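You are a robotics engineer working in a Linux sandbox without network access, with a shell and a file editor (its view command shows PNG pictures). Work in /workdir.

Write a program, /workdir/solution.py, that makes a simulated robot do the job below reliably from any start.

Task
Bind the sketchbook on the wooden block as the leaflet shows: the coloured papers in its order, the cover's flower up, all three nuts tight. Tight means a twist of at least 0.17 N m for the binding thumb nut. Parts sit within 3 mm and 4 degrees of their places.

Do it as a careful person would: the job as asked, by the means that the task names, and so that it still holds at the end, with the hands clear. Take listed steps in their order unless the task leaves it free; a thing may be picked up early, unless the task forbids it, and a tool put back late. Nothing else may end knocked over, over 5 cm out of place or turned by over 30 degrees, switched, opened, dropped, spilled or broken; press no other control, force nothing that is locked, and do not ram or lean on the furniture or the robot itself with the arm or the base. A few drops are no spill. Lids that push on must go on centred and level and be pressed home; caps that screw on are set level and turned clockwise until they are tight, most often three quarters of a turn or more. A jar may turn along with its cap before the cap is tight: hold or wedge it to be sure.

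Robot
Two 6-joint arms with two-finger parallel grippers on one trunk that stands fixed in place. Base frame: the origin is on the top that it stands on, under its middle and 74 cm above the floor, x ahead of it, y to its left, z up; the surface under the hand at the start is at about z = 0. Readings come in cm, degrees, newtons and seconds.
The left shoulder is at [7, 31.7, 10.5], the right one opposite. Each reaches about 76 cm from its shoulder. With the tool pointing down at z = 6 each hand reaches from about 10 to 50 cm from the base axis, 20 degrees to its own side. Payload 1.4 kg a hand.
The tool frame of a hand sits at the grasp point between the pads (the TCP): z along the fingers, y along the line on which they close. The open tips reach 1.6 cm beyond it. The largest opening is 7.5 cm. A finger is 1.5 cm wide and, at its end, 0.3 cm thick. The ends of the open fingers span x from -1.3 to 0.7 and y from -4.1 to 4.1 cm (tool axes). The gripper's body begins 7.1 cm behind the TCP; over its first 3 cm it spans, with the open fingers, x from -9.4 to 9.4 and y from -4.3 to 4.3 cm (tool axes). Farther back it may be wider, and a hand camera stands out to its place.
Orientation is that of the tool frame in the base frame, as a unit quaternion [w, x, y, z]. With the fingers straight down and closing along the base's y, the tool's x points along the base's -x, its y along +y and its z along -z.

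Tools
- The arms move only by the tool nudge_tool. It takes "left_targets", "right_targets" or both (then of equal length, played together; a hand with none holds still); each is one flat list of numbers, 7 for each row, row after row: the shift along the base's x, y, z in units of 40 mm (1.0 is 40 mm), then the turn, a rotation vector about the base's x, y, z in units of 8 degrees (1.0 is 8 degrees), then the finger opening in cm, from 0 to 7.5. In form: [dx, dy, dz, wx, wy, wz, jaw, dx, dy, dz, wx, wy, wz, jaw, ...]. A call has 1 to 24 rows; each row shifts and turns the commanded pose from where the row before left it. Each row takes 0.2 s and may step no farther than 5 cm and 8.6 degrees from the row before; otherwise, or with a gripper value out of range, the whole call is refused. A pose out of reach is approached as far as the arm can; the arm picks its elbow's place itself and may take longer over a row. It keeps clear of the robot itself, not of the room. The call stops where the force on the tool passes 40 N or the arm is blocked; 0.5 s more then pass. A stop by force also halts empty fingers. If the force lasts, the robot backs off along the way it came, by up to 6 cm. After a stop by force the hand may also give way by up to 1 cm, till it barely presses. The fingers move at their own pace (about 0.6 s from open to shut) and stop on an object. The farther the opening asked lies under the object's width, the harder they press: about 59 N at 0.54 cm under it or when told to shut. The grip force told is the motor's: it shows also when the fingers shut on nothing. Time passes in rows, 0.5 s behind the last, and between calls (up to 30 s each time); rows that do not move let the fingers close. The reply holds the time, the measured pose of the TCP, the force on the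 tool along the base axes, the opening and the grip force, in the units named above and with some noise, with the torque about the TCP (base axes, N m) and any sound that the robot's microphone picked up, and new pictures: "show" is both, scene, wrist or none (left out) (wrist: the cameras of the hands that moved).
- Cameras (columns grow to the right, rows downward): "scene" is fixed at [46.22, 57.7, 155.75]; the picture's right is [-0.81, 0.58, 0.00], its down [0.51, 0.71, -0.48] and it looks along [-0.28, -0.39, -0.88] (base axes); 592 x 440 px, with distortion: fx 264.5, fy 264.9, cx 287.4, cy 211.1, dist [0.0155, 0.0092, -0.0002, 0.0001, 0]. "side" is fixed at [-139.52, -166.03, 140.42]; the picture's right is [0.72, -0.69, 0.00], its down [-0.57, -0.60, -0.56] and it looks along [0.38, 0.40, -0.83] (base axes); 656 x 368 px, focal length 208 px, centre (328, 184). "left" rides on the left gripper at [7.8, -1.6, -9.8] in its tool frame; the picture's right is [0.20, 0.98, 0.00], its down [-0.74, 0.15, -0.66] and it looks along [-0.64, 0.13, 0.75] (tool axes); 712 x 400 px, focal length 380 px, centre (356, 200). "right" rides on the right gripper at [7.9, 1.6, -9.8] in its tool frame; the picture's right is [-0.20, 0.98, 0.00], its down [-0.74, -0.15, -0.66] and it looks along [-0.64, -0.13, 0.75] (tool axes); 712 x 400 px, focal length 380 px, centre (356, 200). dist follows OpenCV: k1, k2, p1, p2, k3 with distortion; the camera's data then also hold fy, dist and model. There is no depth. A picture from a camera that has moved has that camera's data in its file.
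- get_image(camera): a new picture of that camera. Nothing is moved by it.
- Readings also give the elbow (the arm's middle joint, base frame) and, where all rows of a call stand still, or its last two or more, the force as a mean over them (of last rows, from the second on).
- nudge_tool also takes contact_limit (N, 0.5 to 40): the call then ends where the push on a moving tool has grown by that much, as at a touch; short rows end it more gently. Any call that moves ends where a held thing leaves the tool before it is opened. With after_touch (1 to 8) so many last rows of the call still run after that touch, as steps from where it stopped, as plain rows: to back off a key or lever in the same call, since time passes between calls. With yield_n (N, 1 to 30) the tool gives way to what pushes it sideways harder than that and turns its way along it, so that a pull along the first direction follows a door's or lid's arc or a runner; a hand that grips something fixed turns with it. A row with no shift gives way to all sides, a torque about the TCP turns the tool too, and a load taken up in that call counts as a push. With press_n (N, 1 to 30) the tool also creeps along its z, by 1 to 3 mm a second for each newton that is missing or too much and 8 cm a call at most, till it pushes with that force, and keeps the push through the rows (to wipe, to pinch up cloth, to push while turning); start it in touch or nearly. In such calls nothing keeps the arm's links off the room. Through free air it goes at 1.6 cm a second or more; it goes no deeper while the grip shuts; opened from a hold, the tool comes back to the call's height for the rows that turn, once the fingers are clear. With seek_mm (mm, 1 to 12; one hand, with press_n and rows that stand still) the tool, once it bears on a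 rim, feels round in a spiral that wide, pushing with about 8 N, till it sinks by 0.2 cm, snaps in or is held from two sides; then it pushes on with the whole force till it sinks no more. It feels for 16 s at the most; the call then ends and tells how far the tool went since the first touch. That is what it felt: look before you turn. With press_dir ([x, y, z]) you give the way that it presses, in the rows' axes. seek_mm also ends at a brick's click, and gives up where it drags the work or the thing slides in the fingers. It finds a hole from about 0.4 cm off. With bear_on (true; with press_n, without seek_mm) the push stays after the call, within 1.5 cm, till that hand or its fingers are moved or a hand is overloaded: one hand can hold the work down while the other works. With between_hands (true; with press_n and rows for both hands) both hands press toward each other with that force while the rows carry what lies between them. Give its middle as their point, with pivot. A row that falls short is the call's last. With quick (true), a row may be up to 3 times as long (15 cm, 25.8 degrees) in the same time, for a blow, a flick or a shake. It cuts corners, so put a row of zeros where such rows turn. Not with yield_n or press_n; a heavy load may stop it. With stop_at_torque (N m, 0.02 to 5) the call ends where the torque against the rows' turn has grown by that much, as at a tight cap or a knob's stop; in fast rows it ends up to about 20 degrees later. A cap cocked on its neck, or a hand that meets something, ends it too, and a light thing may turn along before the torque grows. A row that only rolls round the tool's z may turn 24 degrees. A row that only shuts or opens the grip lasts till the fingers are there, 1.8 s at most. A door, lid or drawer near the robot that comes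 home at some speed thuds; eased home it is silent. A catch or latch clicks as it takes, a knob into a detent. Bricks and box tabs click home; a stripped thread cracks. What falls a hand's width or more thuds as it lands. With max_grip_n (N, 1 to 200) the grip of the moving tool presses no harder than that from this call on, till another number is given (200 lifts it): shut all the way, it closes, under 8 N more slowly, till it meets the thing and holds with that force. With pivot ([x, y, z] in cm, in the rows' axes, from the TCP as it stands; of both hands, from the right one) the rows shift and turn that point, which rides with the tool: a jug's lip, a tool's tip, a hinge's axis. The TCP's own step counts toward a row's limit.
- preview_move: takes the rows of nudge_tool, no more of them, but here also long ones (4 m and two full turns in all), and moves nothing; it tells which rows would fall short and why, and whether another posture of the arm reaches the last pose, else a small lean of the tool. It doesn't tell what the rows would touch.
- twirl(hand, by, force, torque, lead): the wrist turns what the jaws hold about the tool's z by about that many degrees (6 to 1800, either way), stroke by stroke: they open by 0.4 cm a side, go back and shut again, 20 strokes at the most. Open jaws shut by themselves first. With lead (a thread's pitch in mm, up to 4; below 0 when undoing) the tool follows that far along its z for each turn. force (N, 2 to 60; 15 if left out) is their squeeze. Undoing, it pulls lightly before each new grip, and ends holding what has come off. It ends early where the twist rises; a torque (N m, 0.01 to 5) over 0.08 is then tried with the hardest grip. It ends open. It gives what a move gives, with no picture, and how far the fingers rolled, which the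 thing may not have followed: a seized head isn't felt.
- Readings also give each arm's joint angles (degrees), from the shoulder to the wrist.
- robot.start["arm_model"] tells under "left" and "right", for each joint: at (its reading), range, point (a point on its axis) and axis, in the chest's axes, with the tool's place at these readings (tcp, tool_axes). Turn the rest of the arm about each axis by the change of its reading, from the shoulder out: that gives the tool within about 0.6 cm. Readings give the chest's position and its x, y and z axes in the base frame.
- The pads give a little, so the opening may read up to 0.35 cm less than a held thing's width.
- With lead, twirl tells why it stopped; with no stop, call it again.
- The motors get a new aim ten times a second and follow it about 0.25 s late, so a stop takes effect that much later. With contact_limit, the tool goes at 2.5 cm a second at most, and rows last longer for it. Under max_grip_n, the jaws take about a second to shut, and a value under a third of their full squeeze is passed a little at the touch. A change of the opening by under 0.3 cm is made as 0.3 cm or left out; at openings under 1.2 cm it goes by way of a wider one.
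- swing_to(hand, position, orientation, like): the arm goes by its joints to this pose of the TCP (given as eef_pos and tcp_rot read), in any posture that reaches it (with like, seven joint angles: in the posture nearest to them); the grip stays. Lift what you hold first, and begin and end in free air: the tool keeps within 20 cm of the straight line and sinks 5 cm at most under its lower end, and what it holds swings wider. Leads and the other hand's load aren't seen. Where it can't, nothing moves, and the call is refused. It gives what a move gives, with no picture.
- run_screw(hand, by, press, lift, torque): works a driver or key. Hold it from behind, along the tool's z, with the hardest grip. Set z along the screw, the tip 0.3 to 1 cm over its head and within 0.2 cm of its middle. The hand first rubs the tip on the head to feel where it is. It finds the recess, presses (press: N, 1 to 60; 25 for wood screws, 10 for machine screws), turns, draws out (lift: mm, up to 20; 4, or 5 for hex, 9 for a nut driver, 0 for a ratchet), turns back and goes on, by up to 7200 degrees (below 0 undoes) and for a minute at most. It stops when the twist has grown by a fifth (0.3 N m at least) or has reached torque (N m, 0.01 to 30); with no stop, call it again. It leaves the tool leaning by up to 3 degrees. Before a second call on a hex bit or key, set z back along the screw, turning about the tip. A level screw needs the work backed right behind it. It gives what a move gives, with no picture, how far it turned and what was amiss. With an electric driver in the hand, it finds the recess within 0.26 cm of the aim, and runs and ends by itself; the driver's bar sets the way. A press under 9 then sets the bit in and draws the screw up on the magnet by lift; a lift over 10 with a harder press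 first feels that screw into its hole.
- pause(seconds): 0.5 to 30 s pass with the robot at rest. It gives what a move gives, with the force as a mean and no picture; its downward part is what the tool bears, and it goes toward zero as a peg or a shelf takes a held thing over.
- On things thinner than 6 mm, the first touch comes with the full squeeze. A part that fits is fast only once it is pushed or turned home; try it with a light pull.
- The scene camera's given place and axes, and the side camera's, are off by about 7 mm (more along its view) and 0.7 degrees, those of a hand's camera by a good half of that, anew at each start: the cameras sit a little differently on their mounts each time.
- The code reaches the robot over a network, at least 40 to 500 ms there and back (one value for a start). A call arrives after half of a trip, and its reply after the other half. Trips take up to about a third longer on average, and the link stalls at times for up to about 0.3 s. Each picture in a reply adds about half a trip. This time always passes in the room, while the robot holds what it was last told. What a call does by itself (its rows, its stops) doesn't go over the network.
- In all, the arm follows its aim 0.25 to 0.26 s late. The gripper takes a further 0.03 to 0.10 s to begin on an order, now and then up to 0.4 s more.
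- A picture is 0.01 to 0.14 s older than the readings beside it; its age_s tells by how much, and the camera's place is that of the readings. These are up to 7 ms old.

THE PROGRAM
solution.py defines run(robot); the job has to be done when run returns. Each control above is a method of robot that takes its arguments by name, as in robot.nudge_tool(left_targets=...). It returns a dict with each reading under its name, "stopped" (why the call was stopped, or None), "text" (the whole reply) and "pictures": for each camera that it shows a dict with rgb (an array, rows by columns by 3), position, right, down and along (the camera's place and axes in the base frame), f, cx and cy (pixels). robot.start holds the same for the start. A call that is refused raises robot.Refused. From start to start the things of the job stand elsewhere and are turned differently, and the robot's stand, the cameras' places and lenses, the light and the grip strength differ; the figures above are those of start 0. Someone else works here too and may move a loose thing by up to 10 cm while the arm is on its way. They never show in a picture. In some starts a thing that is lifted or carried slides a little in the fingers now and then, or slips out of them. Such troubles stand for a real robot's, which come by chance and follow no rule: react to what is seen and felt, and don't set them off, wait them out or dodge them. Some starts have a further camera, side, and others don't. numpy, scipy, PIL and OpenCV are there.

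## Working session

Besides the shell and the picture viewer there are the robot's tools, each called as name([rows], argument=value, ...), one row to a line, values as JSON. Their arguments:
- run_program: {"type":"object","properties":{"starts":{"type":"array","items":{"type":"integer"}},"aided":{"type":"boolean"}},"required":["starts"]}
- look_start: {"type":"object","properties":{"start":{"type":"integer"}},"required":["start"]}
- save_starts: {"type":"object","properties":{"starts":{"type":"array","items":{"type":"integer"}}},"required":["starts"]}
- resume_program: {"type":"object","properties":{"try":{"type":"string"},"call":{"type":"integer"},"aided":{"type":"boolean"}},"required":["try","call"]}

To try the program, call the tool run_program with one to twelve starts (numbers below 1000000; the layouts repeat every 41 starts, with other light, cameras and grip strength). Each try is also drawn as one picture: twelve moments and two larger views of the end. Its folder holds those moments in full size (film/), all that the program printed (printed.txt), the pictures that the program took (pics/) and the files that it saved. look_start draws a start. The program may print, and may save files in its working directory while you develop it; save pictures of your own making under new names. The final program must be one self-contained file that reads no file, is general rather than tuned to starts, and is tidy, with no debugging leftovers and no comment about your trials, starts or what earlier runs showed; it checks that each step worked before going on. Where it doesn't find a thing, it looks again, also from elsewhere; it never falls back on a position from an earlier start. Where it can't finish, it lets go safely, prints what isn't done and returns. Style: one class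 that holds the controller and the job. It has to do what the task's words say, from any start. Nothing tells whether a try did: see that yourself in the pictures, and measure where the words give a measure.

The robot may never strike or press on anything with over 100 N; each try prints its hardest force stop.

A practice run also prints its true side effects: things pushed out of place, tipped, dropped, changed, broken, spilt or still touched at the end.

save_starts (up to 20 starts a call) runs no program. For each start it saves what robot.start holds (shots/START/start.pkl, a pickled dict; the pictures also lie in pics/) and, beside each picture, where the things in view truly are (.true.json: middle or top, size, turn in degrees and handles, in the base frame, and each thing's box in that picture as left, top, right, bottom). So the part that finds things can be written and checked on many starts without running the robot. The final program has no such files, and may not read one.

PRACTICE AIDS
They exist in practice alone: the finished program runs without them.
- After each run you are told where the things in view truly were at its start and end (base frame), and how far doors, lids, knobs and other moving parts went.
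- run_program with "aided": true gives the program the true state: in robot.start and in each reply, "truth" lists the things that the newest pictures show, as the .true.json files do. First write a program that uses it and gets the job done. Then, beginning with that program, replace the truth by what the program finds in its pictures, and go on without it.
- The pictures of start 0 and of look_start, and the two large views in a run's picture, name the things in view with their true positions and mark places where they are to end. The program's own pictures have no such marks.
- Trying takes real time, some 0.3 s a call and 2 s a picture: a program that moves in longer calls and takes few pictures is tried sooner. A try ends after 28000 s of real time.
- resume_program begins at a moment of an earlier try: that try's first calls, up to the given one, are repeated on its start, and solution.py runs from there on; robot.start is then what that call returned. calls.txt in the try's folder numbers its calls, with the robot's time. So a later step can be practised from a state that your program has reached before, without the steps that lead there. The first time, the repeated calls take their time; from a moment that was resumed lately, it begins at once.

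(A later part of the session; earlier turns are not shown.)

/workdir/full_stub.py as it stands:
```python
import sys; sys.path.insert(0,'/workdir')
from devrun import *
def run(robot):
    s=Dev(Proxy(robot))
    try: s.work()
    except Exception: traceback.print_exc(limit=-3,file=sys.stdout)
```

run_program(starts=[128,129,130,131,132,133,134,135,136,138,139,140])

```text
start 128: the program ran to its end; ended at 1604 s after 1130 calls; force stops 0; side effects: none; picture: runs/031_start128/film.png
truly, at the start (base frame, cm): post bar middle [18.6, 64.2, 3.3], turned -36.0 degrees; back cover middle [37.8, 8.5, 6.8], turned 90.0 degrees; white paper block middle [41.8, 59.5, 6.8], turned 90.0 degrees; yellow paper block middle [45.8, 8.5, 6.8], turned 90.0 degrees; pink paper block middle [45.8, 59.5, 6.8], turned 90.0 degrees; blue paper block middle [33.8, 8.5, 6.8], turned 90.0 degrees; green paper block middle [37.8, 59.5, 6.8], turned 90.0 degrees; brown paper block middle [41.8, 8.5, 6.8], turned 90.0 degrees; front cover middle [33.8, 59.5, 6.8], turned 90.0 degrees; spine strip middle [25.5, 7.0, 2.2], turned -90.0 degrees; yellow t-shirt middle [43.7, -21.0, 2.2], its own corners (two of the hem, then the upper outer ends) [[38.7, -23.3, 0.3], [44.1, -20.4, 0.2], [46.9, -27.2, 0.1], [39.3, -9.5, 0.1]], the middle of its top edge [48.2, -17.5, 0.2], 22% lying open; bookbinding board middle [35.0, 34.0, 2.0], turned -90.0 degrees; binding block middle [41.0, 34.0, 3.4], turned -90.0 degrees
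truly, at the end (base frame, cm): post bar middle [43.7, 33.9, 8.1], turned -91.0 degrees; back cover middle [38.9, 33.8, 6.1], turned 90.0 degrees; white paper block middle [38.9, 33.9, 6.4], turned -90.0 degrees; yellow paper block middle [38.9, 33.9, 6.9], turned 90.0 degrees; pink paper block middle [38.9, 33.9, 7.3], turned -90.0 degrees; blue paper block middle [38.9, 34.0, 7.8], turned 90.0 degrees; green paper block middle [38.9, 34.0, 8.3], turned -90.0 degrees; brown paper block middle [38.9, 34.0, 8.8], turned 90.0 degrees; front cover middle [38.9, 34.0, 9.2], turned -90.0 degrees; spine strip middle [43.7, 34.0, 9.6], turned 89.0 degrees; binding thumb nut middle [43.7, 28.7, 10.4], turned 89.0 degrees; binding thumb nut middle [43.7, 33.9, 10.4], turned -152.0 degrees; yellow t-shirt middle [43.7, -21.0, 2.2], its own corners (two of the hem, then the upper outer ends) [[38.7, -23.3, 0.3], [44.1, -20.4, 0.2], [46.9, -27.2, 0.1], [39.3, -9.5, 0.1]], the middle of its top edge [48.2, -17.5, 0.2], 22% lying open; bookbinding board middle [35.0, 34.0, 2.0], turned -90.0 degrees; binding block middle [41.0, 34.0, 3.4], turned -90.0 degrees
Trouble: the nut 1 does not come tight.

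start 129: the program ran to its end; ended at 1680 s after 974 calls; force stops 0; side effects: none; picture: runs/031_start129/film.png
truly, at the start (base frame, cm): post bar middle [31.1, 59.3, 3.5], turned 93.0 degrees; back cover middle [37.8, 8.5, 6.8], turned 90.0 degrees; white paper block middle [41.8, 59.5, 6.8], turned 90.0 degrees; yellow paper block middle [45.8, 8.5, 6.8], turned 90.0 degrees; pink paper block middle [45.8, 59.5, 6.8], turned 90.0 degrees; blue paper block middle [33.8, 8.5, 6.8], turned 90.0 degrees; green paper block middle [37.8, 59.5, 6.8], turned 90.0 degrees; brown paper block middle [41.8, 8.5, 6.8], turned 90.0 degrees; front cover middle [33.8, 59.5, 6.8], turned 90.0 degrees; spine strip middle [25.5, 7.0, 2.2], turned -90.0 degrees; binding thumb nut middle [19.1, 39.4, 0.8], turned 113.0 degrees; yellow t-shirt middle [43.7, -21.0, 2.2], its own corners (two of the hem, then the upper outer ends) [[38.7, -23.3, 0.3], [44.1, -20.4, 0.2], [46.9, -27.2, 0.1], [39.3, -9.5, 0.1]], the middle of its top edge [48.2, -17.5, 0.2], 22% lying open; bookbinding board middle [35.0, 34.0, 2.0], turned -90.0 degrees; binding block middle [41.0, 34.0, 3.4], turned -90.0 degrees
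truly, at the end (base frame, cm): post bar middle [43.7, 33.9, 8.1], turned 89.0 degrees; white paper block middle [38.9, 33.9, 6.4], turned -90.0 degrees; pink paper block middle [38.9, 33.9, 7.3], turned -90.0 degrees; blue paper block middle [38.9, 34.0, 7.8], turned 90.0 degrees; green paper block middle [38.9, 34.0, 8.3], turned -91.0 degrees; front cover middle [38.9, 34.0, 9.2], turned -91.0 degrees; spine strip middle [43.7, 34.0, 9.6], turned 89.0 degrees; binding thumb nut middle [43.7, 28.7, 10.4], turned -54.0 degrees; binding thumb nut middle [43.7, 33.9, 10.4], turned 65.0 degrees; yellow t-shirt middle [43.7, -21.0, 2.2], its own corners (two of the hem, then the upper outer ends) [[38.7, -23.3, 0.3], [44.1, -20.4, 0.2], [46.9, -27.2, 0.1], [39.3, -9.5, 0.1]], the middle of its top edge [48.2, -17.5, 0.2], 22% lying open; bookbinding board middle [35.0, 34.0, 2.0], turned -90.0 degrees; binding block middle [41.0, 34.0, 3.4], turned -90.0 degrees

start 130: the program ran to its end; ended at 1528 s after 968 calls; force stops 0; side effects: none; picture: runs/031_start130/film.png
truly, at the start (base frame, cm): post bar middle [26.6, 65.7, 3.5], turned 45.0 degrees; back cover middle [37.8, 8.5, 6.8], turned 90.0 degrees; white paper block middle [41.8, 59.5, 6.8], turned 90.0 degrees; yellow paper block middle [45.8, 8.5, 6.8], turned 90.0 degrees; pink paper block middle [45.8, 59.5, 6.8], turned 90.0 degrees; blue paper block middle [33.8, 8.5, 6.8], turned 90.0 degrees; green paper block middle [37.8, 59.5, 6.8], turned 90.0 degrees; brown paper block middle [41.8, 8.5, 6.8], turned 90.0 degrees; front cover middle [33.8, 59.5, 6.8], turned 90.0 degrees; spine strip middle [25.5, 7.0, 2.2], turned -90.0 degrees; binding thumb nut middle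 [16.0, 42.6, 0.6], turned -145.0 degrees; binding thumb nut middle [25.8, 32.3, 1.5], turned -97.0 degrees; yellow t-shirt middle [43.7, -21.0, 2.2], its own corners (two of the hem, then the upper outer ends) [[38.7, -23.3, 0.3], [44.1, -20.4, 0.2], [46.9, -27.2, 0.1], [39.3, -9.5, 0.1]], the middle of its top edge [48.2, -17.5, 0.2], 22% lying open; bookbinding board middle [35.0, 34.0, 2.0], turned -90.0 degrees; binding block middle [41.0, 34.0, 3.4], turned -90.0 degrees
truly, at the end (base frame, cm): post bar middle [43.7, 33.9, 8.1], turned -91.0 degrees; back cover middle [38.9, 33.8, 6.1], turned 90.0 degrees; yellow paper block middle [38.9, 33.9, 6.9], turned 90.0 degrees; pink paper block middle [38.9, 33.9, 7.4], turned -90.0 degrees; blue paper block middle [38.9, 33.9, 7.8], turned 90.0 degrees; brown paper block middle [38.9, 34.0, 8.8], turned 89.0 degrees; front cover middle [38.9, 34.0, 9.2], turned -90.0 degrees; spine strip middle [43.7, 33.9, 9.6], turned 89.0 degrees; binding thumb nut middle [43.7, 33.9, 10.4], turned 26.0 degrees; binding thumb nut middle [43.7, 28.7, 10.4], turned 0.0 degrees; binding thumb nut middle [43.8, 39.1, 10.4], turned 104.0 degrees; yellow t-shirt middle [43.7, -21.0, 2.2], its own corners (two of the hem, then the upper outer ends) [[38.7, -23.3, 0.3], [44.1, -20.4, 0.2], [46.9, -27.2, 0.1], [39.3, -9.5, 0.1]], the middle of its top edge [48.2, -17.5, 0.2], 22% lying open; bookbinding board middle [35.0, 34.0, 2.0], turned -90.0 degrees; binding block middle [41.0, 33.9, 3.4], turned -90.0 degrees

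start 131: the program ran to its end; ended at 1602 s after 988 calls; force stops 0; side effects: none; picture: runs/031_start131/film.png
truly, at the start (base frame, cm): back cover middle [37.8, 8.5, 6.8], turned 90.0 degrees; white paper block middle [41.8, 59.5, 6.8], turned 90.0 degrees; yellow paper block middle [45.8, 8.5, 6.8], turned 90.0 degrees; pink paper block middle [45.8, 59.5, 6.8], turned 90.0 degrees; blue paper block middle [33.8, 8.5, 6.8], turned 90.0 degrees; green paper block middle [37.8, 59.5, 6.8], turned 90.0 degrees; brown paper block middle [41.8, 8.5, 6.8], turned 90.0 degrees; front cover middle [33.8, 59.5, 6.8], turned 90.0 degrees; spine strip middle [25.5, 7.0, 2.2], turned -90.0 degrees; binding thumb nut middle [34.2, 48.0, 1.5], turned -139.0 degrees; binding thumb nut middle [32.2, 40.3, 1.5], turned -124.0 degrees; yellow t-shirt middle [43.7, -21.0, 2.2], its own corners (two of the hem, then the upper outer ends) [[38.7, -23.3, 0.3], [44.1, -20.4, 0.2], [46.9, -27.2, 0.1], [39.3, -9.5, 0.1]], the middle of its top edge [48.2, -17.5, 0.2], 22% lying open; bookbinding board middle [35.0, 34.0, 2.0], turned -90.0 degrees; binding block middle [41.0, 34.0, 3.4], turned -90.0 degrees
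truly, at the end (base frame, cm): post bar middle [43.7, 33.9, 8.1], turned 89.0 degrees; front cover middle [38.9, 33.9, 9.2], turned -91.0 degrees; spine strip middle [43.7, 33.9, 9.6], turned 89.0 degrees; binding thumb nut middle [43.7, 33.9, 10.4], turned 10.0 degrees; binding thumb nut middle [43.7, 28.7, 10.4], turned 138.0 degrees; yellow t-shirt middle [43.7, -21.0, 2.2], its own corners (two of the hem, then the upper outer ends) [[38.7, -23.3, 0.3], [44.1, -20.4, 0.2], [46.9, -27.2, 0.1], [39.3, -9.5, 0.1]], the middle of its top edge [48.2, -17.5, 0.2], 22% lying open; bookbinding board middle [35.0, 34.0, 2.0], turned -90.0 degrees; binding block middle [41.0, 33.9, 3.4], turned -90.0 degrees

start 132: the program ran to its end; ended at 1684 s after 978 calls; force stops 0; side effects: none; picture: runs/031_start132/film.png
truly, at the start (base frame, cm): post bar middle [25.1, 68.5, 3.5], turned 92.0 degrees; back cover middle [37.8, 8.5, 6.8], turned 90.0 degrees; white paper block middle [41.8, 59.5, 6.8], turned 90.0 degrees; pink paper block middle [45.8, 59.5, 6.8], turned 90.0 degrees; blue paper block middle [33.8, 8.5, 6.8], turned 90.0 degrees; green paper block middle [37.8, 59.5, 6.8], turned 90.0 degrees; brown paper block middle [41.8, 8.5, 6.8], turned 90.0 degrees; front cover middle [33.8, 59.5, 6.8], turned 90.0 degrees; spine strip middle [25.5, 7.0, 2.2], turned -90.0 degrees; binding thumb nut middle [20.4, 59.4, 1.5], turned 145.0 degrees; binding thumb nut middle [30.6, 45.0, 1.5], turned 63.0 degrees; yellow t-shirt middle [43.7, -21.0, 2.2], its own corners (two of the hem, then the upper outer ends) [[38.7, -23.3, 0.3], [44.1, -20.4, 0.2], [46.9, -27.2, 0.1], [39.3, -9.5, 0.1]], the middle of its top edge [48.2, -17.5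, 0.2], 22% lying open; bookbinding board middle [35.0, 34.0, 2.0], turned -90.0 degrees; binding block middle [41.0, 34.0, 3.4], turned -90.0 degrees
truly, at the end (base frame, cm): post bar middle [43.7, 33.9, 8.1], turned 89.0 degrees; white paper block middle [38.9, 33.8, 6.4], turned -90.0 degrees; pink paper block middle [38.9, 33.9, 7.3], turned -90.0 degrees; blue paper block middle [38.9, 33.9, 7.8], turned 89.0 degrees; green paper block middle [38.9, 33.9, 8.3], turned -91.0 degrees; front cover middle [38.9, 33.9, 9.2], turned -91.0 degrees; spine strip middle [43.7, 33.9, 9.6], turned 89.0 degrees; binding thumb nut middle [43.7, 28.7, 10.4], turned -107.0 degrees; binding thumb nut middle [43.7, 33.9, 10.4], turned -136.0 degrees; yellow t-shirt middle [43.7, -21.0, 2.2], its own corners (two of the hem, then the upper outer ends) [[38.7, -23.3, 0.3], [44.1, -20.4, 0.2], [46.9, -27.2, 0.1], [39.3, -9.5, 0.1]], the middle of its top edge [48.2, -17.5, 0.2], 22% lying open; bookbinding board middle [35.0, 34.0, 2.0], turned -90.0 degrees; binding block middle [41.0, 33.9, 3.4], turned -90.0 degrees

start 133: the program ran to its end; ended at 1033 s after 743 calls; force stops 0; side effects: none; picture: runs/031_start133/film.png
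truly, at the start (base frame, cm): post bar middle [27.1, 47.3, 3.5], turned -8.0 degrees; back cover middle [37.8, 13.5, 6.8], turned 90.0 degrees; white paper block middle [41.8, 64.5, 6.8], turned 90.0 degrees; yellow paper block middle [45.8, 13.5, 6.8], turned 90.0 degrees; pink paper block middle [45.8, 64.5, 6.8], turned 90.0 degrees; blue paper block middle [33.8, 13.5, 6.8], turned 90.0 degrees; green paper block middle [37.8, 64.5, 6.8], turned 90.0 degrees; brown paper block middle [41.8, 13.5, 6.8], turned 90.0 degrees; front cover middle [33.8, 64.5, 6.8], turned 90.0 degrees; spine strip middle [25.5, 12.0, 2.2], turned -90.0 degrees; binding thumb nut middle [26.8, 63.3, 1.5], turned -127.0 degrees; binding thumb nut middle [20.6, 31.9, 1.5], turned -171.0 degrees; binding thumb nut middle [25.8, 30.5, 1.5], turned 33.0 degrees; yellow t-shirt middle [43.7, -16.0, 2.2], its own corners (two of the hem, then the upper outer ends) [[38.7, -18.3, 0.3], [44.1, -15.4, 0.2], [46.9, -22.2, 0.1], [39.3, -4.5, 0.1]], the middle of its top edge [48.2, -12.5, 0.2], 22% lying open; bookbinding board middle [35.0, 39.0, 2.0], turned -90.0 degrees; binding block middle [41.0, 39.0, 3.4], turned -90.0 degrees
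truly, at the end (base frame, cm): post bar middle [40.7, 38.8, 8.6], turned -90.0 degrees; back cover middle [36.5, 38.7, 6.0], turned 90.0 degrees; white paper block middle [36.4, 38.8, 6.4], turned -90.0 degrees; yellow paper block middle [36.2, 38.8, 6.9], turned 90.0 degrees; pink paper block middle [36.0, 38.8, 7.4], turned -90.0 degrees; blue paper block middle [35.9, 38.8, 7.9], turned 90.0 degrees; green paper block middle [35.7, 38.7, 8.3], turned -90.0 degrees; brown paper block middle [35.6, 38.7, 8.8], turned 90.0 degrees; front cover middle [35.5, 38.7, 9.2], turned -90.0 degrees; spine strip middle [40.1, 38.7, 10.3], turned 90.0 degrees; binding thumb nut middle [26.8, 63.3, 1.5], turned -128.0 degrees; binding thumb nut middle [20.6, 31.9, 1.5], turned -171.0 degrees; binding thumb nut middle [39.9, 38.8, 11.2], turned 7.0 degrees; yellow t-shirt middle [43.7, -16.0, 2.2], its own corners (two of the hem, then the upper outer ends) [[38.7, -18.3, 0.3], [44.1, -15.4, 0.2], [46.9, -22.2, 0.1], [39.3, -4.5, 0.1]], the middle of its top edge [48.2, -12.5, 0.2], 22% lying open; bookbinding board middle [35.0, 39.0, 2.0], turned -90.0 degrees; binding block middle [41.0, 38.9, 3.4], turned -90.0 degrees
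Trouble: the yellow paper did not slip into its place.
Trouble: the fingers missed the nut 1.
Trouble: the fingers missed the nut 1.
Trouble: the fingers missed the nut 1.
Trouble: the fingers missed the nut 1.
Trouble: the fingers missed the nut 1.
Trouble: the fingers missed the nut 1.
Trouble: the fingers missed the nut 1.
Trouble: the fingers missed the nut 1.
Stopped, as the fingers missed the nut 1. Not done: running down nut 1, nut 2, running down nut 2, nut 3, running down nut 3, tightening nut 1, tightening nut 2, tightening nut 3.

start 134: the program ran to its end; ended at 1796 s after 949 calls; force stops 0; side effects: none; picture: runs/031_start134/film.png
truly, at the start (base frame, cm): post bar middle [22.7, 55.9, 3.5], turned 95.0 degrees; back cover middle [37.8, 8.5, 6.8], turned 90.0 degrees; white paper block middle [41.8, 59.5, 6.8], turned 90.0 degrees; yellow paper block middle [45.8, 8.5, 6.8], turned 90.0 degrees; pink paper block middle [45.8, 59.5, 6.8], turned 90.0 degrees; blue paper block middle [33.8, 8.5, 6.8], turned 90.0 degrees; green paper block middle [37.8, 59.5, 6.8], turned 90.0 degrees; brown paper block middle [41.8, 8.5, 6.8], turned 90.0 degrees; front cover middle [33.8, 59.5, 6.8], turned 90.0 degrees; spine strip middle [25.5, 7.0, 2.2], turned -90.0 degrees; binding thumb nut middle [27.2, 39.2, 1.5], turned -33.0 degrees; binding thumb nut middle [21.6, 35.7, 1.5], turned 157.0 degrees; yellow t-shirt middle [43.7, -21.0, 2.2], its own corners (two of the hem, then the upper outer ends) [[38.7, -23.3, 0.3], [44.1, -20.4, 0.2], [46.9, -27.2, 0.1], [39.3, -9.5, 0.1]], the middle of its top edge [48.2, -17.5, 0.2], 22% lying open; bookbinding board middle [35.0, 34.0, 2.0], turned -90.0 degrees; binding block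 middle [41.0, 34.0, 3.4], turned -90.0 degrees
truly, at the end (base frame, cm): post bar middle [43.7, 33.9, 8.1], turned 89.0 degrees; back cover middle [38.9, 33.9, 6.1], turned 90.0 degrees; white paper block middle [38.9, 33.9, 6.4], turned -90.0 degrees; yellow paper block middle [38.9, 33.9, 6.9], turned 90.0 degrees; pink paper block middle [38.9, 33.9, 7.3], turned -90.0 degrees; blue paper block middle [38.9, 34.0, 7.8], turned 90.0 degrees; green paper block middle [38.9, 34.0, 8.3], turned -90.0 degrees; brown paper block middle [38.9, 34.0, 8.8], turned 89.0 degrees; front cover middle [38.9, 34.0, 9.2], turned -91.0 degrees; spine strip middle [43.7, 34.0, 9.6], turned 89.0 degrees; binding thumb nut middle [43.7, 28.7, 10.4], turned -21.0 degrees; binding thumb nut middle [43.8, 39.1, 10.4], turned -33.0 degrees; binding thumb nut middle [43.7, 33.9, 10.4], turned 77.0 degrees; yellow t-shirt middle [43.7, -21.0, 2.2], its own corners (two of the hem, then the upper outer ends) [[38.7, -23.3, 0.3], [44.1, -20.4, 0.2], [46.9, -27.2, 0.1], [39.3, -9.5, 0.1]], the middle of its top edge [48.2, -17.5, 0.2], 22% lying open; bookbinding board middle [35.0, 34.0, 2.0], turned -90.0 degrees; binding block middle [41.0, 34.0, 3.4], turned -90.0 degrees
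Trouble: the nut 1 slipped out of the left hand.

start 135: the program ran to its end; ended at 1640 s after 964 calls; force stops 0; side effects: none; picture: runs/031_start135/film.png
truly, at the start (base frame, cm): post bar middle [22.1, 58.6, 3.5], turned 139.0 degrees; back cover middle [37.8, 8.5, 6.8], turned 90.0 degrees; white paper block middle [41.8, 59.5, 6.8], turned 90.0 degrees; pink paper block middle [45.8, 59.5, 6.8], turned 90.0 degrees; blue paper block middle [33.8, 8.5, 6.8], turned 90.0 degrees; green paper block middle [37.8, 59.5, 6.8], turned 90.0 degrees; brown paper block middle [41.8, 8.5, 6.8], turned 90.0 degrees; front cover middle [33.8, 59.5, 6.8], turned 90.0 degrees; spine strip middle [25.5, 7.0, 2.2], turned -90.0 degrees; binding thumb nut middle [19.3, 49.4, 1.1], turned 113.0 degrees; binding thumb nut middle [15.3, 37.6, 0.6], turned -104.0 degrees; binding thumb nut middle [44.1, 47.1, 1.5], turned -167.0 degrees; yellow t-shirt middle [43.7, -21.0, 2.2], its own corners (two of the hem, then the upper outer ends) [[38.7, -23.3, 0.3], [44.1, -20.4, 0.2], [46.9, -27.2, 0.1], [39.3, -9.5, 0.1]], the middle of its top edge [48.2, -17.5, 0.2], 22% lying open; bookbinding board middle [35.0, 34.0, 2.0], turned -90.0 degrees; binding block middle [41.0, 34.0, 3.4], turned -90.0 degrees
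truly, at the end (base frame, cm): post bar middle [43.7, 34.0, 8.1], turned 89.0 degrees; front cover middle [38.9, 34.0, 9.2], turned -91.0 degrees; spine strip middle [43.7, 34.0, 9.6], turned 89.0 degrees; binding thumb nut middle [43.8, 34.0, 10.4], turned 34.0 degrees; binding thumb nut middle [43.8, 39.2, 10.4], turned 52.0 degrees; binding thumb nut middle [43.7, 28.8, 10.4], turned -47.0 degrees; yellow t-shirt middle [43.7, -21.0, 2.2], its own corners (two of the hem, then the upper outer ends) [[38.7, -23.3, 0.3], [44.1, -20.4, 0.2], [46.9, -27.2, 0.1], [39.3, -9.5, 0.1]], the middle of its top edge [48.2, -17.5, 0.2], 22% lying open; bookbinding board middle [35.0, 34.0, 2.0], turned -90.0 degrees; binding block middle [41.0, 34.0, 3.4], turned -90.0 degrees

start 136: the program ran to its end; ended at 1652 s after 1008 calls; force stops 0; side effects: none; picture: runs/031_start136/film.png
truly, at the start (base frame, cm): post bar middle [44.5, 43.9, 3.5], turned -95.0 degrees; back cover middle [32.8, 8.5, 6.8], turned 90.0 degrees; white paper block middle [36.8, 59.5, 6.8], turned 90.0 degrees; yellow paper block middle [40.8, 8.5, 6.8], turned 90.0 degrees; pink paper block middle [40.8, 59.5, 6.8], turned 90.0 degrees; blue paper block middle [28.8, 8.5, 6.8], turned 90.0 degrees; green paper block middle [32.8, 59.5, 6.8], turned 90.0 degrees; brown paper block middle [36.8, 8.5, 6.8], turned 90.0 degrees; front cover middle [28.8, 59.5, 6.8], turned 90.0 degrees; spine strip middle [20.5, 7.0, 2.2], turned -90.0 degrees; binding thumb nut middle [17.8, 62.7, 1.5], turned -115.0 degrees; binding thumb nut middle [10.6, 42.3, 0.6], turned -60.0 degrees; yellow t-shirt middle [38.7, -21.0, 2.2], its own corners (two of the hem, then the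 upper outer ends) [[33.7, -23.3, 0.3], [39.1, -20.4, 0.2], [41.9, -27.2, 0.1], [34.3, -9.5, 0.1]], the middle of its top edge [43.2, -17.5, 0.2], 22% lying open; bookbinding board middle [30.0, 34.0, 2.0], turned -90.0 degrees; binding block middle [36.0, 34.0, 3.4], turned -90.0 degrees
truly, at the end (base frame, cm): post bar middle [38.7, 33.9, 8.1], turned -91.0 degrees; back cover middle [33.9, 33.8, 6.1], turned 90.0 degrees; white paper block middle [33.9, 33.8, 6.4], turned -90.0 degrees; yellow paper block middle [33.9, 33.9, 6.9], turned 90.0 degrees; pink paper block middle [33.9, 33.9, 7.4], turned -90.0 degrees; blue paper block middle [33.9, 33.9, 7.9], turned 89.0 degrees; brown paper block middle [33.9, 33.9, 8.8], turned 89.0 degrees; front cover middle [33.9, 33.9, 9.2], turned -91.0 degrees; spine strip middle [38.7, 33.8, 9.6], turned 89.0 degrees; binding thumb nut middle [38.7, 33.9, 10.4], turned 15.0 degrees; binding thumb nut middle [38.8, 39.1, 10.4], turned -65.0 degrees; binding thumb nut middle [38.7, 28.7, 10.4], turned 102.0 degrees; yellow t-shirt middle [38.7, -21.0, 2.2], its own corners (two of the hem, then the upper outer ends) [[33.7, -23.3, 0.3], [39.1, -20.4, 0.2], [41.9, -27.2, 0.1], [34.3, -9.5, 0.1]], the middle of its top edge [43.2, -17.5, 0.2], 22% lying open; bookbinding board middle [30.0, 34.0, 2.0], turned -90.0 degrees; binding block middle [36.0, 33.9, 3.4], turned -90.0 degrees; bookbinding leaflet middle [57.0, 34.0, 13.3], turned -90.0 degrees

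start 138: the program ran to its end; ended at 1600 s after 1033 calls; force stops 0; side effects: none; picture: runs/031_start138/film.png
truly, at the start (base frame, cm): post bar middle [24.4, 56.0, 3.5], turned -34.0 degrees; back cover middle [37.8, 8.5, 6.8], turned 90.0 degrees; white paper block middle [41.8, 59.5, 6.8], turned 90.0 degrees; yellow paper block middle [45.8, 8.5, 6.8], turned 90.0 degrees; pink paper block middle [45.8, 59.5, 6.8], turned 90.0 degrees; blue paper block middle [33.8, 8.5, 6.8], turned 90.0 degrees; green paper block middle [37.8, 59.5, 6.8], turned 90.0 degrees; brown paper block middle [41.8, 8.5, 6.8], turned 90.0 degrees; front cover middle [33.8, 59.5, 6.8], turned 90.0 degrees; spine strip middle [25.5, 7.0, 2.2], turned -90.0 degrees; binding thumb nut middle [27.8, 39.1, 1.5], turned 91.0 degrees; binding thumb nut middle [23.8, 32.2, 1.5], turned 123.0 degrees; binding thumb nut middle [31.3, 29.7, 1.5], turned 25.0 degrees; yellow t-shirt middle [43.7, -21.0, 2.2], its own corners (two of the hem, then the upper outer ends) [[38.7, -23.3, 0.3], [44.1, -20.4, 0.2], [46.9, -27.2, 0.1], [39.3, -9.5, 0.1]], the middle of its top edge [48.2, -17.5, 0.2], 22% lying open; bookbinding board middle [35.0, 34.0, 2.0], turned -90.0 degrees; binding block middle [41.0, 34.0, 3.4], turned -90.0 degrees
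truly, at the end (base frame, cm): post bar middle [43.7, 34.0, 8.1], turned -91.0 degrees; front cover middle [38.9, 34.1, 9.2], turned -91.0 degrees; spine strip middle [43.7, 34.1, 9.6], turned 89.0 degrees; binding thumb nut middle [43.7, 28.8, 10.4], turned 88.0 degrees; binding thumb nut middle [43.7, 34.0, 10.4], turned 178.0 degrees; yellow t-shirt middle [43.7, -21.0, 2.2], its own corners (two of the hem, then the upper outer ends) [[38.7, -23.3, 0.3], [44.1, -20.4, 0.2], [46.9, -27.2, 0.1], [39.3, -9.5, 0.1]], the middle of its top edge [48.2, -17.5, 0.2], 22% lying open; bookbinding board middle [35.0, 34.0, 2.0], turned -90.0 degrees; binding block middle [41.0, 34.0, 3.4], turned -90.0 degrees

start 139: the program ran to its end; ended at 1621 s after 1085 calls; force stops 0; side effects: none; picture: runs/031_start139/film.png
truly, at the start (base frame, cm): post bar middle [23.7, 64.3, 3.5], turned -45.0 degrees; back cover middle [37.8, 8.5, 6.8], turned 90.0 degrees; white paper block middle [41.8, 59.5, 6.8], turned 90.0 degrees; yellow paper block middle [45.8, 8.5, 6.8], turned 90.0 degrees; blue paper block middle [33.8, 8.5, 6.8], turned 90.0 degrees; green paper block middle [37.8, 59.5, 6.8], turned 90.0 degrees; brown paper block middle [41.8, 8.5, 6.8], turned 90.0 degrees; front cover middle [33.8, 59.5, 6.8], turned 90.0 degrees; spine strip middle [25.5, 7.0, 2.2], turned -90.0 degrees; binding thumb nut middle [27.8, 53.9, 1.5], turned -156.0 degrees; binding thumb nut middle [25.7, 49.4, 1.5], turned -100.0 degrees; yellow t-shirt middle [43.7, -21.0, 2.2], its own corners (two of the hem, then the upper outer ends) [[38.7, -23.3, 0.3], [44.1, -20.4, 0.2], [46.9, -27.2, 0.1], [39.3, -9.5, 0.1]], the middle of its top edge [48.2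, -17.5, 0.2], 22% lying open; bookbinding board middle [35.0, 34.0, 2.0], turned -90.0 degrees; binding block middle [41.0, 34.0, 3.4], turned -90.0 degrees
truly, at the end (base frame, cm): post bar middle [43.7, 34.0, 8.1], turned -91.0 degrees; front cover middle [38.9, 34.0, 9.2], turned -91.0 degrees; spine strip middle [43.7, 34.1, 9.6], turned 89.0 degrees; binding thumb nut middle [43.7, 28.8, 10.4], turned -8.0 degrees; binding thumb nut middle [43.7, 34.0, 10.4], turned 70.0 degrees; yellow t-shirt middle [43.7, -21.0, 2.2], its own corners (two of the hem, then the upper outer ends) [[38.7, -23.3, 0.3], [44.1, -20.4, 0.2], [46.9, -27.2, 0.1], [39.3, -9.5, 0.1]], the middle of its top edge [48.2, -17.5, 0.2], 22% lying open; bookbinding board middle [35.0, 34.0, 2.0], turned -90.0 degrees; binding block middle [41.0, 34.0, 3.4], turned -90.0 degrees
Trouble: the bar slipped out of the left hand.
Trouble: the nut 2 slipped out of the left hand.

start 140: the program ran to its end; ended at 1738 s after 1052 calls; force stops 0; side effects: none; picture: runs/031_start140/film.png
truly, at the start (base frame, cm): post bar middle [13.6, 71.6, 3.3], turned -123.0 degrees; back cover middle [32.8, 13.5, 6.8], turned 90.0 degrees; white paper block middle [36.8, 64.5, 6.8], turned 90.0 degrees; yellow paper block middle [40.8, 13.5, 6.8], turned 90.0 degrees; pink paper block middle [40.8, 64.5, 6.8], turned 90.0 degrees; blue paper block middle [28.8, 13.5, 6.8], turned 90.0 degrees; green paper block middle [32.8, 64.5, 6.8], turned 90.0 degrees; brown paper block middle [36.8, 13.5, 6.8], turned 90.0 degrees; front cover middle [28.8, 64.5, 6.8], turned 90.0 degrees; spine strip middle [20.5, 12.0, 2.2], turned -90.0 degrees; binding thumb nut middle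 [14.0, 52.5, 0.8], turned 169.0 degrees; binding thumb nut middle [24.2, 34.1, 1.5], turned 150.0 degrees; binding block middle [36.0, 39.0, 3.4], turned -90.0 degrees; bookbinding board middle [30.0, 39.0, 2.0], turned -90.0 degrees; yellow t-shirt middle [38.7, -16.0, 2.2], its own corners (two of the hem, then the upper outer ends) [[33.7, -18.3, 0.3], [39.1, -15.4, 0.2], [41.9, -22.2, 0.1], [34.3, -4.5, 0.1]], the middle of its top edge [43.2, -12.5, 0.2], 22% lying open; bookbinding leaflet middle [57.0, 39.0, 13.3], turned -90.0 degrees
truly, at the end (base frame, cm): post bar middle [38.7, 38.9, 8.1], turned 89.0 degrees; back cover middle [33.9, 38.8, 6.1], turned 90.0 degrees; white paper block middle [33.9, 38.9, 6.4], turned -90.0 degrees; yellow paper block middle [33.9, 38.9, 6.9], turned 90.0 degrees; pink paper block middle [33.9, 38.9, 7.4], turned -90.0 degrees; blue paper block middle [33.9, 38.9, 7.8], turned 89.0 degrees; green paper block middle [33.9, 38.9, 8.3], turned -91.0 degrees; brown paper block middle [33.9, 38.9, 8.8], turned 89.0 degrees; front cover middle [33.9, 38.9, 9.2], turned -91.0 degrees; spine strip middle [38.7, 39.0, 9.6], turned 89.0 degrees; binding thumb nut middle [38.7, 33.7, 10.4], turned -45.0 degrees; binding thumb nut middle [38.8, 38.9, 10.4], turned -3.0 degrees; binding thumb nut middle [38.8, 44.1, 10.4], turned -58.0 degrees; bookbinding board middle [30.0, 39.0, 2.0], turned -90.0 degrees; binding block middle [36.0, 38.9, 3.4], turned -90.0 degrees; yellow t-shirt middle [38.7, -16.0, 2.2], its own corners (two of the hem, then the upper outer ends) [[33.7, -18.3, 0.3], [39.1, -15.4, 0.2], [41.9, -22.2, 0.1], [34.3, -4.5, 0.1]], the middle of its top edge [43.2, -12.5, 0.2], 22% lying open
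```

```bash
cd /workdir; head -c 1200 runs/031_start133/calls.txt; echo; ls runs/031_start133/pics | grep png | tr '\n' ' '
```

```text
1 1.2 s nudge_tool
2 5.4 s nudge_tool
3 5.5 s get_image
4 9.2 s nudge_tool
5 9.2 s get_image
6 11.6 s nudge_tool
7 11.6 s get_image
8 14.3 s nudge_tool
9 14.4 s get_image
10 17.1 s nudge_tool
11 17.1 s get_image
12 18.6 s nudge_tool
13 18.7 s get_image
14 22.5 s nudge_tool
15 22.5 s get_image
16 24.1 s nudge_tool
17 24.2 s get_image
18 27.0 s nudge_tool
19 27.1 s get_image
20 31.5 s nudge_tool
21 31.6 s get_image
22 33.8 s nudge_tool
23 33.8 s get_image
24 37.2 s nudge_tool
25 37.3 s get_image
26 55.4 s nudge_tool
27 56.6 s nudge_tool
28 60.4 s nudge_tool
29 60.5 s get_image
30 64.2 s nudge_tool
31 64.3 s get_image
32 69.0 s nudge_tool
33 69.0 s get_image
34 73.8 s nudge_tool
35 73.8 s get_image
36 80.0 s nudge_tool
37 82.6 s nudge_tool
38 82.7 s get_image
39 88.0 s nudge_tool
40 88.1 s preview_move
41 89.4 s nudge_tool
42 91.1 s nudge_tool
43 91.2 s get_image
44 93.5 s nudge_tool
45 93.6 s get_image
46 95.4 s nudge_tool
47 96.2 s nudge_tool
48 97.0 s nudge_tool
49 97.8 s nudge_tool
50 98.9 s nudge_tool
51 100.7 s nudge_tool
52 105.6 s nudge_tool
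53 106.3 s nudge_tool
54 106.4 s get_image
55 108.0 s nudge_tool
56 108.1 s get_image
57 108.5 s get_image
58 109.9 s nudge_tool
59 109.9
000_left.png 000_right.png 000_scene.png 000_side.png 004_left.png 006_left.png 009_left.png 011_left.png 014_left.png 016_left.png 019_left.png 021_left.png 023_left.png 026_left.png 028_left.png 031_left.png 037_right.png 039_right.png 042_right.png 044_right.png 048_right.png 054_left.png 057_left.png 068_left.png 070_left.png 071_left.png 073_left.png 075_left.png 078_left.png 080_left.png 082_left.png 084_left.png 087_left.png 090_left.png 176_left.png 189_right.png 203_left.png 208_left.png 210_left.png 212_left.png 213_left.png 215_left.png 217_left.png 219_left.png 221_left.png 224_left.png 226_left.png 228_left.png 230_left.png 232_left.png 234_left.png 242_left.png 245_left.png 258_right.png 271_left.png 274_left.png 276_left.png 279_left.png 280_left.png 282_left.png 284_left.png 286_left.png 288_left.png 290_left.png 293_left.png 295_left.png 298_left.png 304_left.png 309_left.png 318_right.png 330_left.png 333_left.png 335_left.png 336_left.png 339_left.png 341_left.png 343_left.png 345_left.png 347_left.png 349_left.png 352_left.png 355_left.png 358_left.png 366_left.png 369_left.png 371_left.png 372_left.png 374_left.png 376_left.png 379_left.png 381_left.png 387_left.png 390_left.png 403_right.png 415_left.png 419_left.png 421_left.png 423_left.png 425_left.png 426_left.png 428_left.png 430_left.png 432_left.png 434_left.png 436_left.png 443_left.png 447_left.png 458_right.png 469_left.png 472_left.png 474_left.png 475_left.png 478_left.png 480_left.png 482_left.png 484_left.png 486_left.png 488_left.png 490_left.png 492_left.png 497_left.png 500_left.png 511_right.png 523_left.png 526_left.png 528_left.png 529_left.png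 531_left.png 533_left.png 535_left.png 537_left.png 539_left.png 542_left.png 545_left.png 548_left.png 550_left.png 556_left.png 560_left.png 569_right.png 584_left.png 587_left.png 589_left.png 591_left.png 592_left.png 594_left.png 596_left.png 598_left.png 600_left.png 606_left.png 609_left.png 621_right.png 633_left.png 635_left.png 637_left.png 638_left.png 640_left.png 642_left.png 644_left.png 646_left.png 651_left.png 654_left.png 660_left.png 663_left.png 672_left.png 674_left.png 676_left.png 678_left.png 679_left.png 681_left.png 683_left.png 688_left.png 695_left.png 698_left.png 707_left.png 710_left.png 712_left.png 714_left.png 715_left.png 717_left.png 719_left.png 721_left.png 724_left.png 
```

```bash
cd /workdir && cat > pm.py <<'E'
import sys,glob,cv2,numpy as np
run=sys.argv[1]; ns=sys.argv[2].split(','); cols=int(sys.argv[3]) if len(sys.argv)>3 else 3
w=1425//cols; h=w*400//712; ims=[]
for n in ns:
    f=glob.glob('runs/%s/pics/%03d_*.png'%(run,int(n)))[0]; im=cv2.resize(cv2.imread(f),(w,h),interpolation=cv2.INTER_AREA); cv2.putText(im,n,(5,20),0,.7,(0,0,255),2); ims.append(im)
ims+=[ims[0]*0]*(-len(ims)%cols)
cv2.imwrite('m.png',np.vstack([np.hstack(ims[i:i+cols]) for i in range(0,len(ims),cols)]))
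E
python3 pm.py 031_start133 90,203,271,330,366,415,469,523,584,633,660,695
```

```text
(no output)
```

View /workdir/m.png

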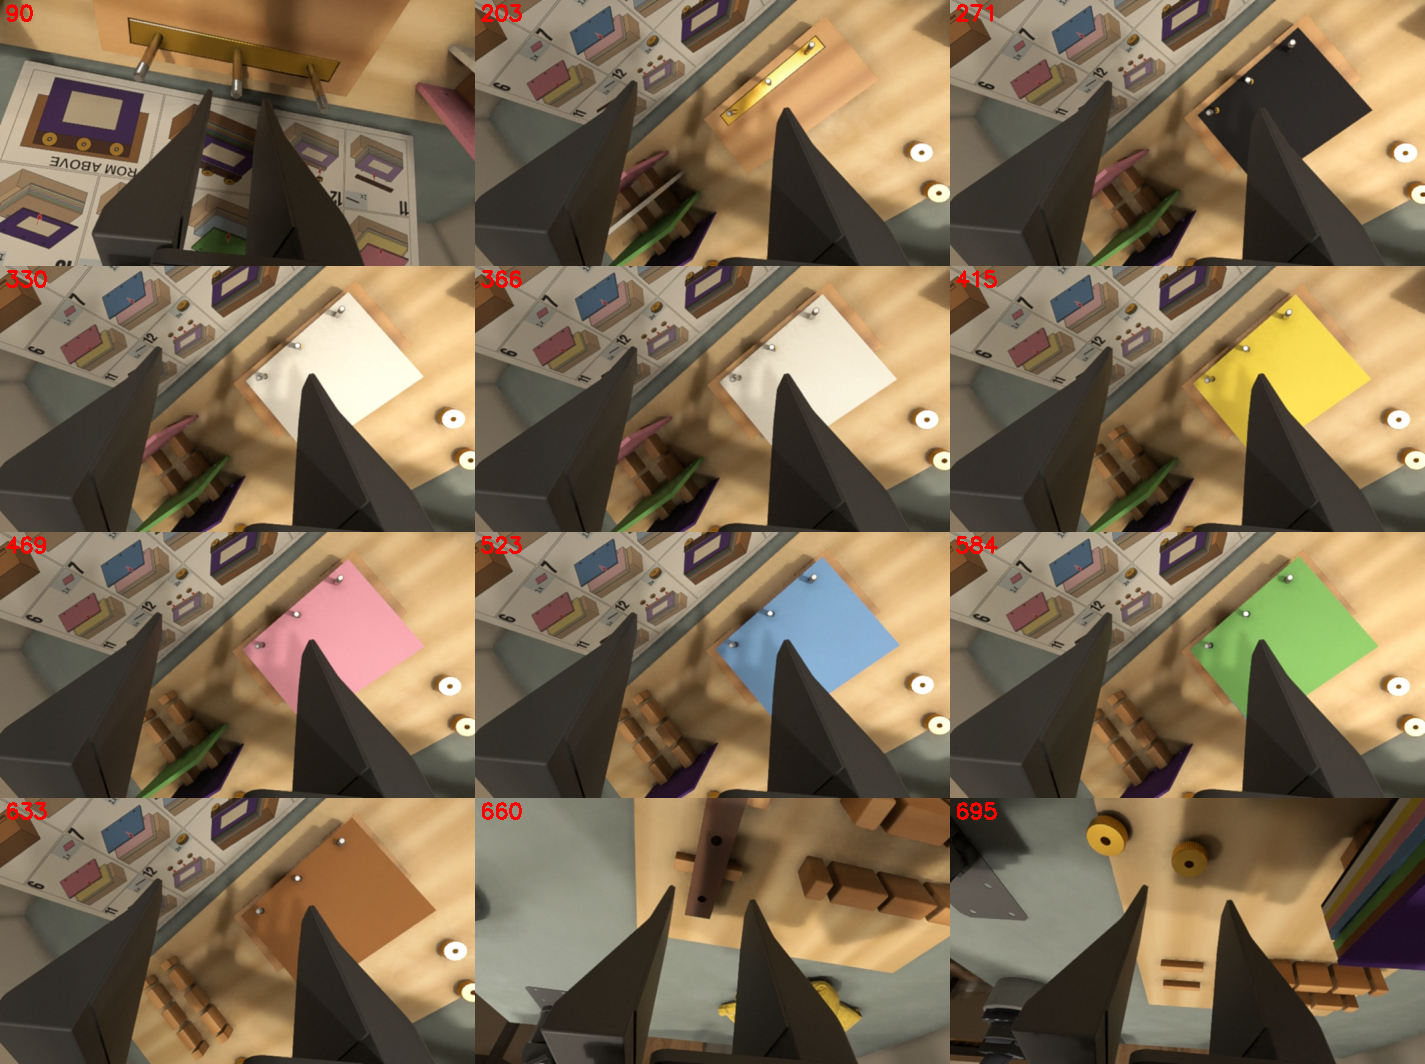

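```bash
cd /workdir && python3 pm.py 031_start133 587,594,600,606,646,651,654,672,683,688,707,710,719,721,724
```

```text
(no output)
```

View /workdir/m.png

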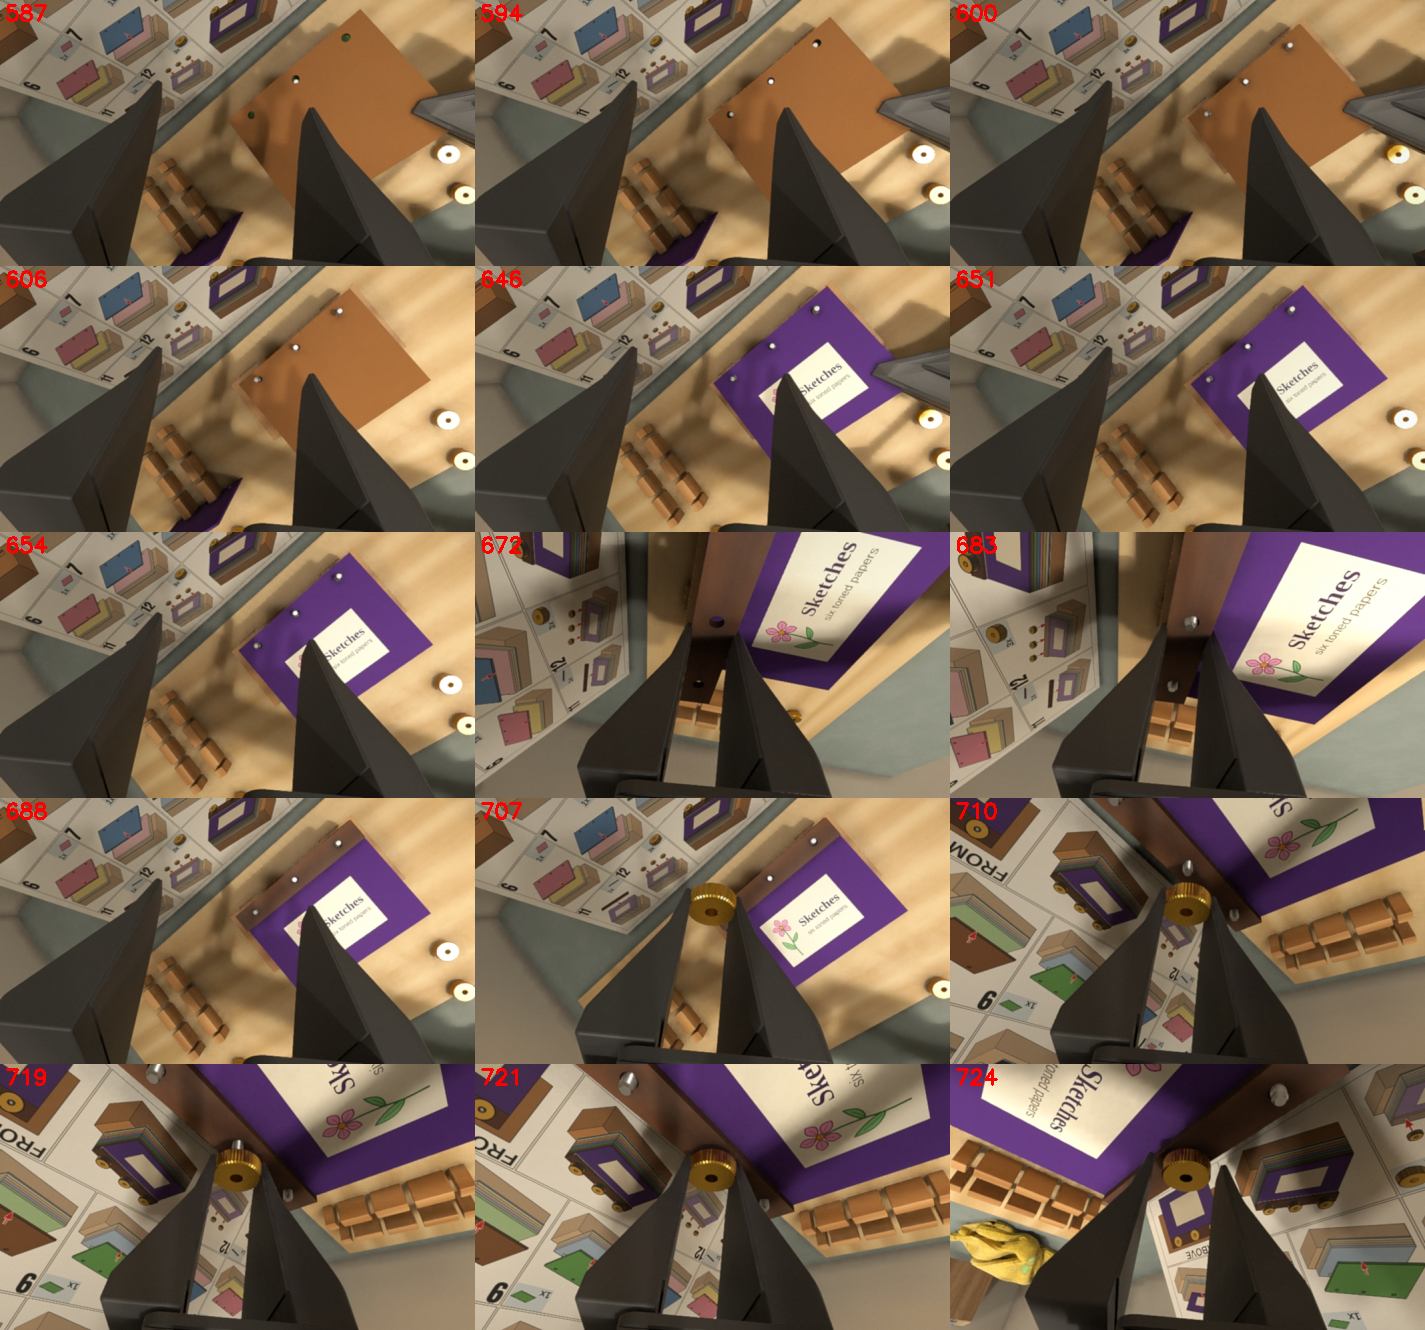

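```bash
cd /workdir && sed -n '696,745p' runs/031_start133/calls.txt | tr '\n' ';'; echo; ls runs/031_start133 runs/031_start133/film; cat runs/031_start133/pics/724_left.json | head -c 900
```

```text
696 949.2 s nudge_tool;697 950.4 s nudge_tool;698 952.0 s nudge_tool;699 953.1 s nudge_tool;700 956.5 s nudge_tool;701 958.1 s nudge_tool;702 960.7 s nudge_tool;703 961.5 s nudge_tool;704 963.8 s nudge_tool;705 964.8 s nudge_tool;706 966.4 s nudge_tool;707 967.5 s nudge_tool;708 972.0 s nudge_tool;709 973.5 s nudge_tool;710 976.3 s nudge_tool;711 977.1 s nudge_tool;712 977.9 s nudge_tool;713 980.2 s nudge_tool;714 981.2 s nudge_tool;715 982.8 s nudge_tool;716 983.9 s nudge_tool;717 987.9 s nudge_tool;718 989.4 s nudge_tool;719 992.2 s nudge_tool;720 993.0 s nudge_tool;721 993.7 s nudge_tool;722 996.1 s nudge_tool;723 997.3 s nudge_tool;724 998.9 s nudge_tool;725 1000.0 s nudge_tool;726 1003.5 s nudge_tool;727 1005.0 s nudge_tool;728 1007.7 s nudge_tool;729 1008.5 s nudge_tool;730 1009.2 s nudge_tool;731 1011.6 s nudge_tool;732 1012.8 s nudge_tool;733 1014.4 s nudge_tool;734 1015.5 s nudge_tool;735 1019.2 s nudge_tool;736 1020.8 s nudge_tool;737 1023.3 s nudge_tool;738 1024.1 s nudge_tool;739 1024.9 s nudge_tool;740 1027.4 s nudge_tool;741 1028.4 s nudge_tool;742 1030.0 s nudge_tool;743 1032.8 s nudge_tool;
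runs/031_start133:
calls.txt
film
film.png
pics
printed.txt
solution.py

runs/031_start133/film:
00_0s.png
01_37s.png
02_94s.png
03_118s.png
04_175s.png
05_248s.png
06_346s.png
07_480s.png
08_664s.png
09_778s.png
10_913s.png
11_1033s.png
{"position": [37.02, 46.78, 19.5], "right": [0.7271, 0.6841, -0.0575], "down": [0.4251, -0.3827, 0.8203], "along": [0.5392, -0.6208, -0.5691], "f": 380.3, "cx": 356.0, "cy": 200.0, "age_s": 0.032}
```

View /workdir/runs/031_start133/pics/724_left.png

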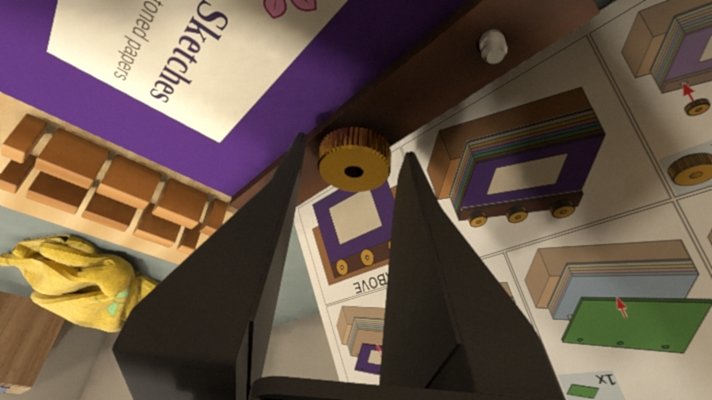

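```bash
cd /workdir && grep -n get_image runs/031_start133/calls.txt | tail -2; sed -n '655,697p' runs/031_start133/calls.txt | sed 's/ s nudge_tool//' | tr '\n' ';'; cp full_stub.py solution.py; sed -n 80,140p devrun.py
```

```text
670:670 902.2 s get_image
673:673 907.7 s get_image
655 889.6;656 889.7 s get_image;657 894.5;658 895.2;659 895.3 s get_image;660 896.5;661 896.6 s get_image;662 897.6;663 897.7 s get_image;664 898.0 s get_image;665 899.2;666 899.3 s get_image;667 900.3;668 900.4 s get_image;669 902.2;670 902.2 s get_image;671 905.6;672 907.7;673 907.7 s get_image;674 909.0;675 913.1;676 914.1;677 915.1;678 917.1;679 918.2;680 919.8;681 921.0;682 924.8;683 926.4;684 929.1;685 930.0;686 930.8;687 933.2;688 934.4;689 936.0;690 937.1;691 941.1;692 941.8;693 943.4;694 946.1;695 946.9;696 949.2;697 950.4;        t=time.time(); r=super().route(h,g,*a,**k); s.log(' route',h,len(r)-2,'vias to',g.round(),'%.1fs'%(time.time()-t)); return r
    def jaws(s,h,o,**k):
        r=super().jaws(h,o,**k); s.log(' jaws',h,o,s.stat(h),'g',s.state[h+'_gripper_force']); return r
    def mark(s,tag):
        s.log('MARK',tag,'t',s.robot.t)
        pickle.dump({k:v for k,v in vars(s).items() if k!='robot'},open('state_%d.pkl'%s.robot.n,'wb'))
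    @classmethod
    def resume(c,robot,run,n):
        s=c.__new__(c); s.__dict__.update(pickle.load(open('/workdir/runs/%s/state_%d.pkl'%(run,n),'rb'))); s.robot=Proxy(robot,n)
        for k,x in (('misses',Counter()),('under_sheet',False),('tumbled',set())): s.__dict__.setdefault(k,x)
        if 'left_eef_pos' in robot.start: s.state=robot.start
        return s
def which(robot):
    """the 019 run with this layout"""
    import json
    for r in (82,83,84,85,87,88,89,90,91,92,93):
        if json.load(open('/workdir/runs/019_start%d/pics/000_left.json'%r))['position']==[round(float(x),2) for x in robot.start['pictures']['left']['position']]: return r
def after_survey(cls,robot):
    r=which(robot); s=cls.resume(robot,'019_start%d'%r,39); s.robot.n=0; s.start=r
    s.state=robot.start; s.opening={h:WIDEST for h in FOOT}
    with suppress(s.Short): s.lift(LEFT,4,pace=1.5)
    with suppress(s.Short): s.step(RIGHT,np.array([-2.0,0,3.0,0,0,0]))
    s.swing(LEFT,PARKED[LEFT]); s.swing(RIGHT,PARKED[RIGHT]); s.robot.get_image(camera='scene'); s.B()
    return s
```

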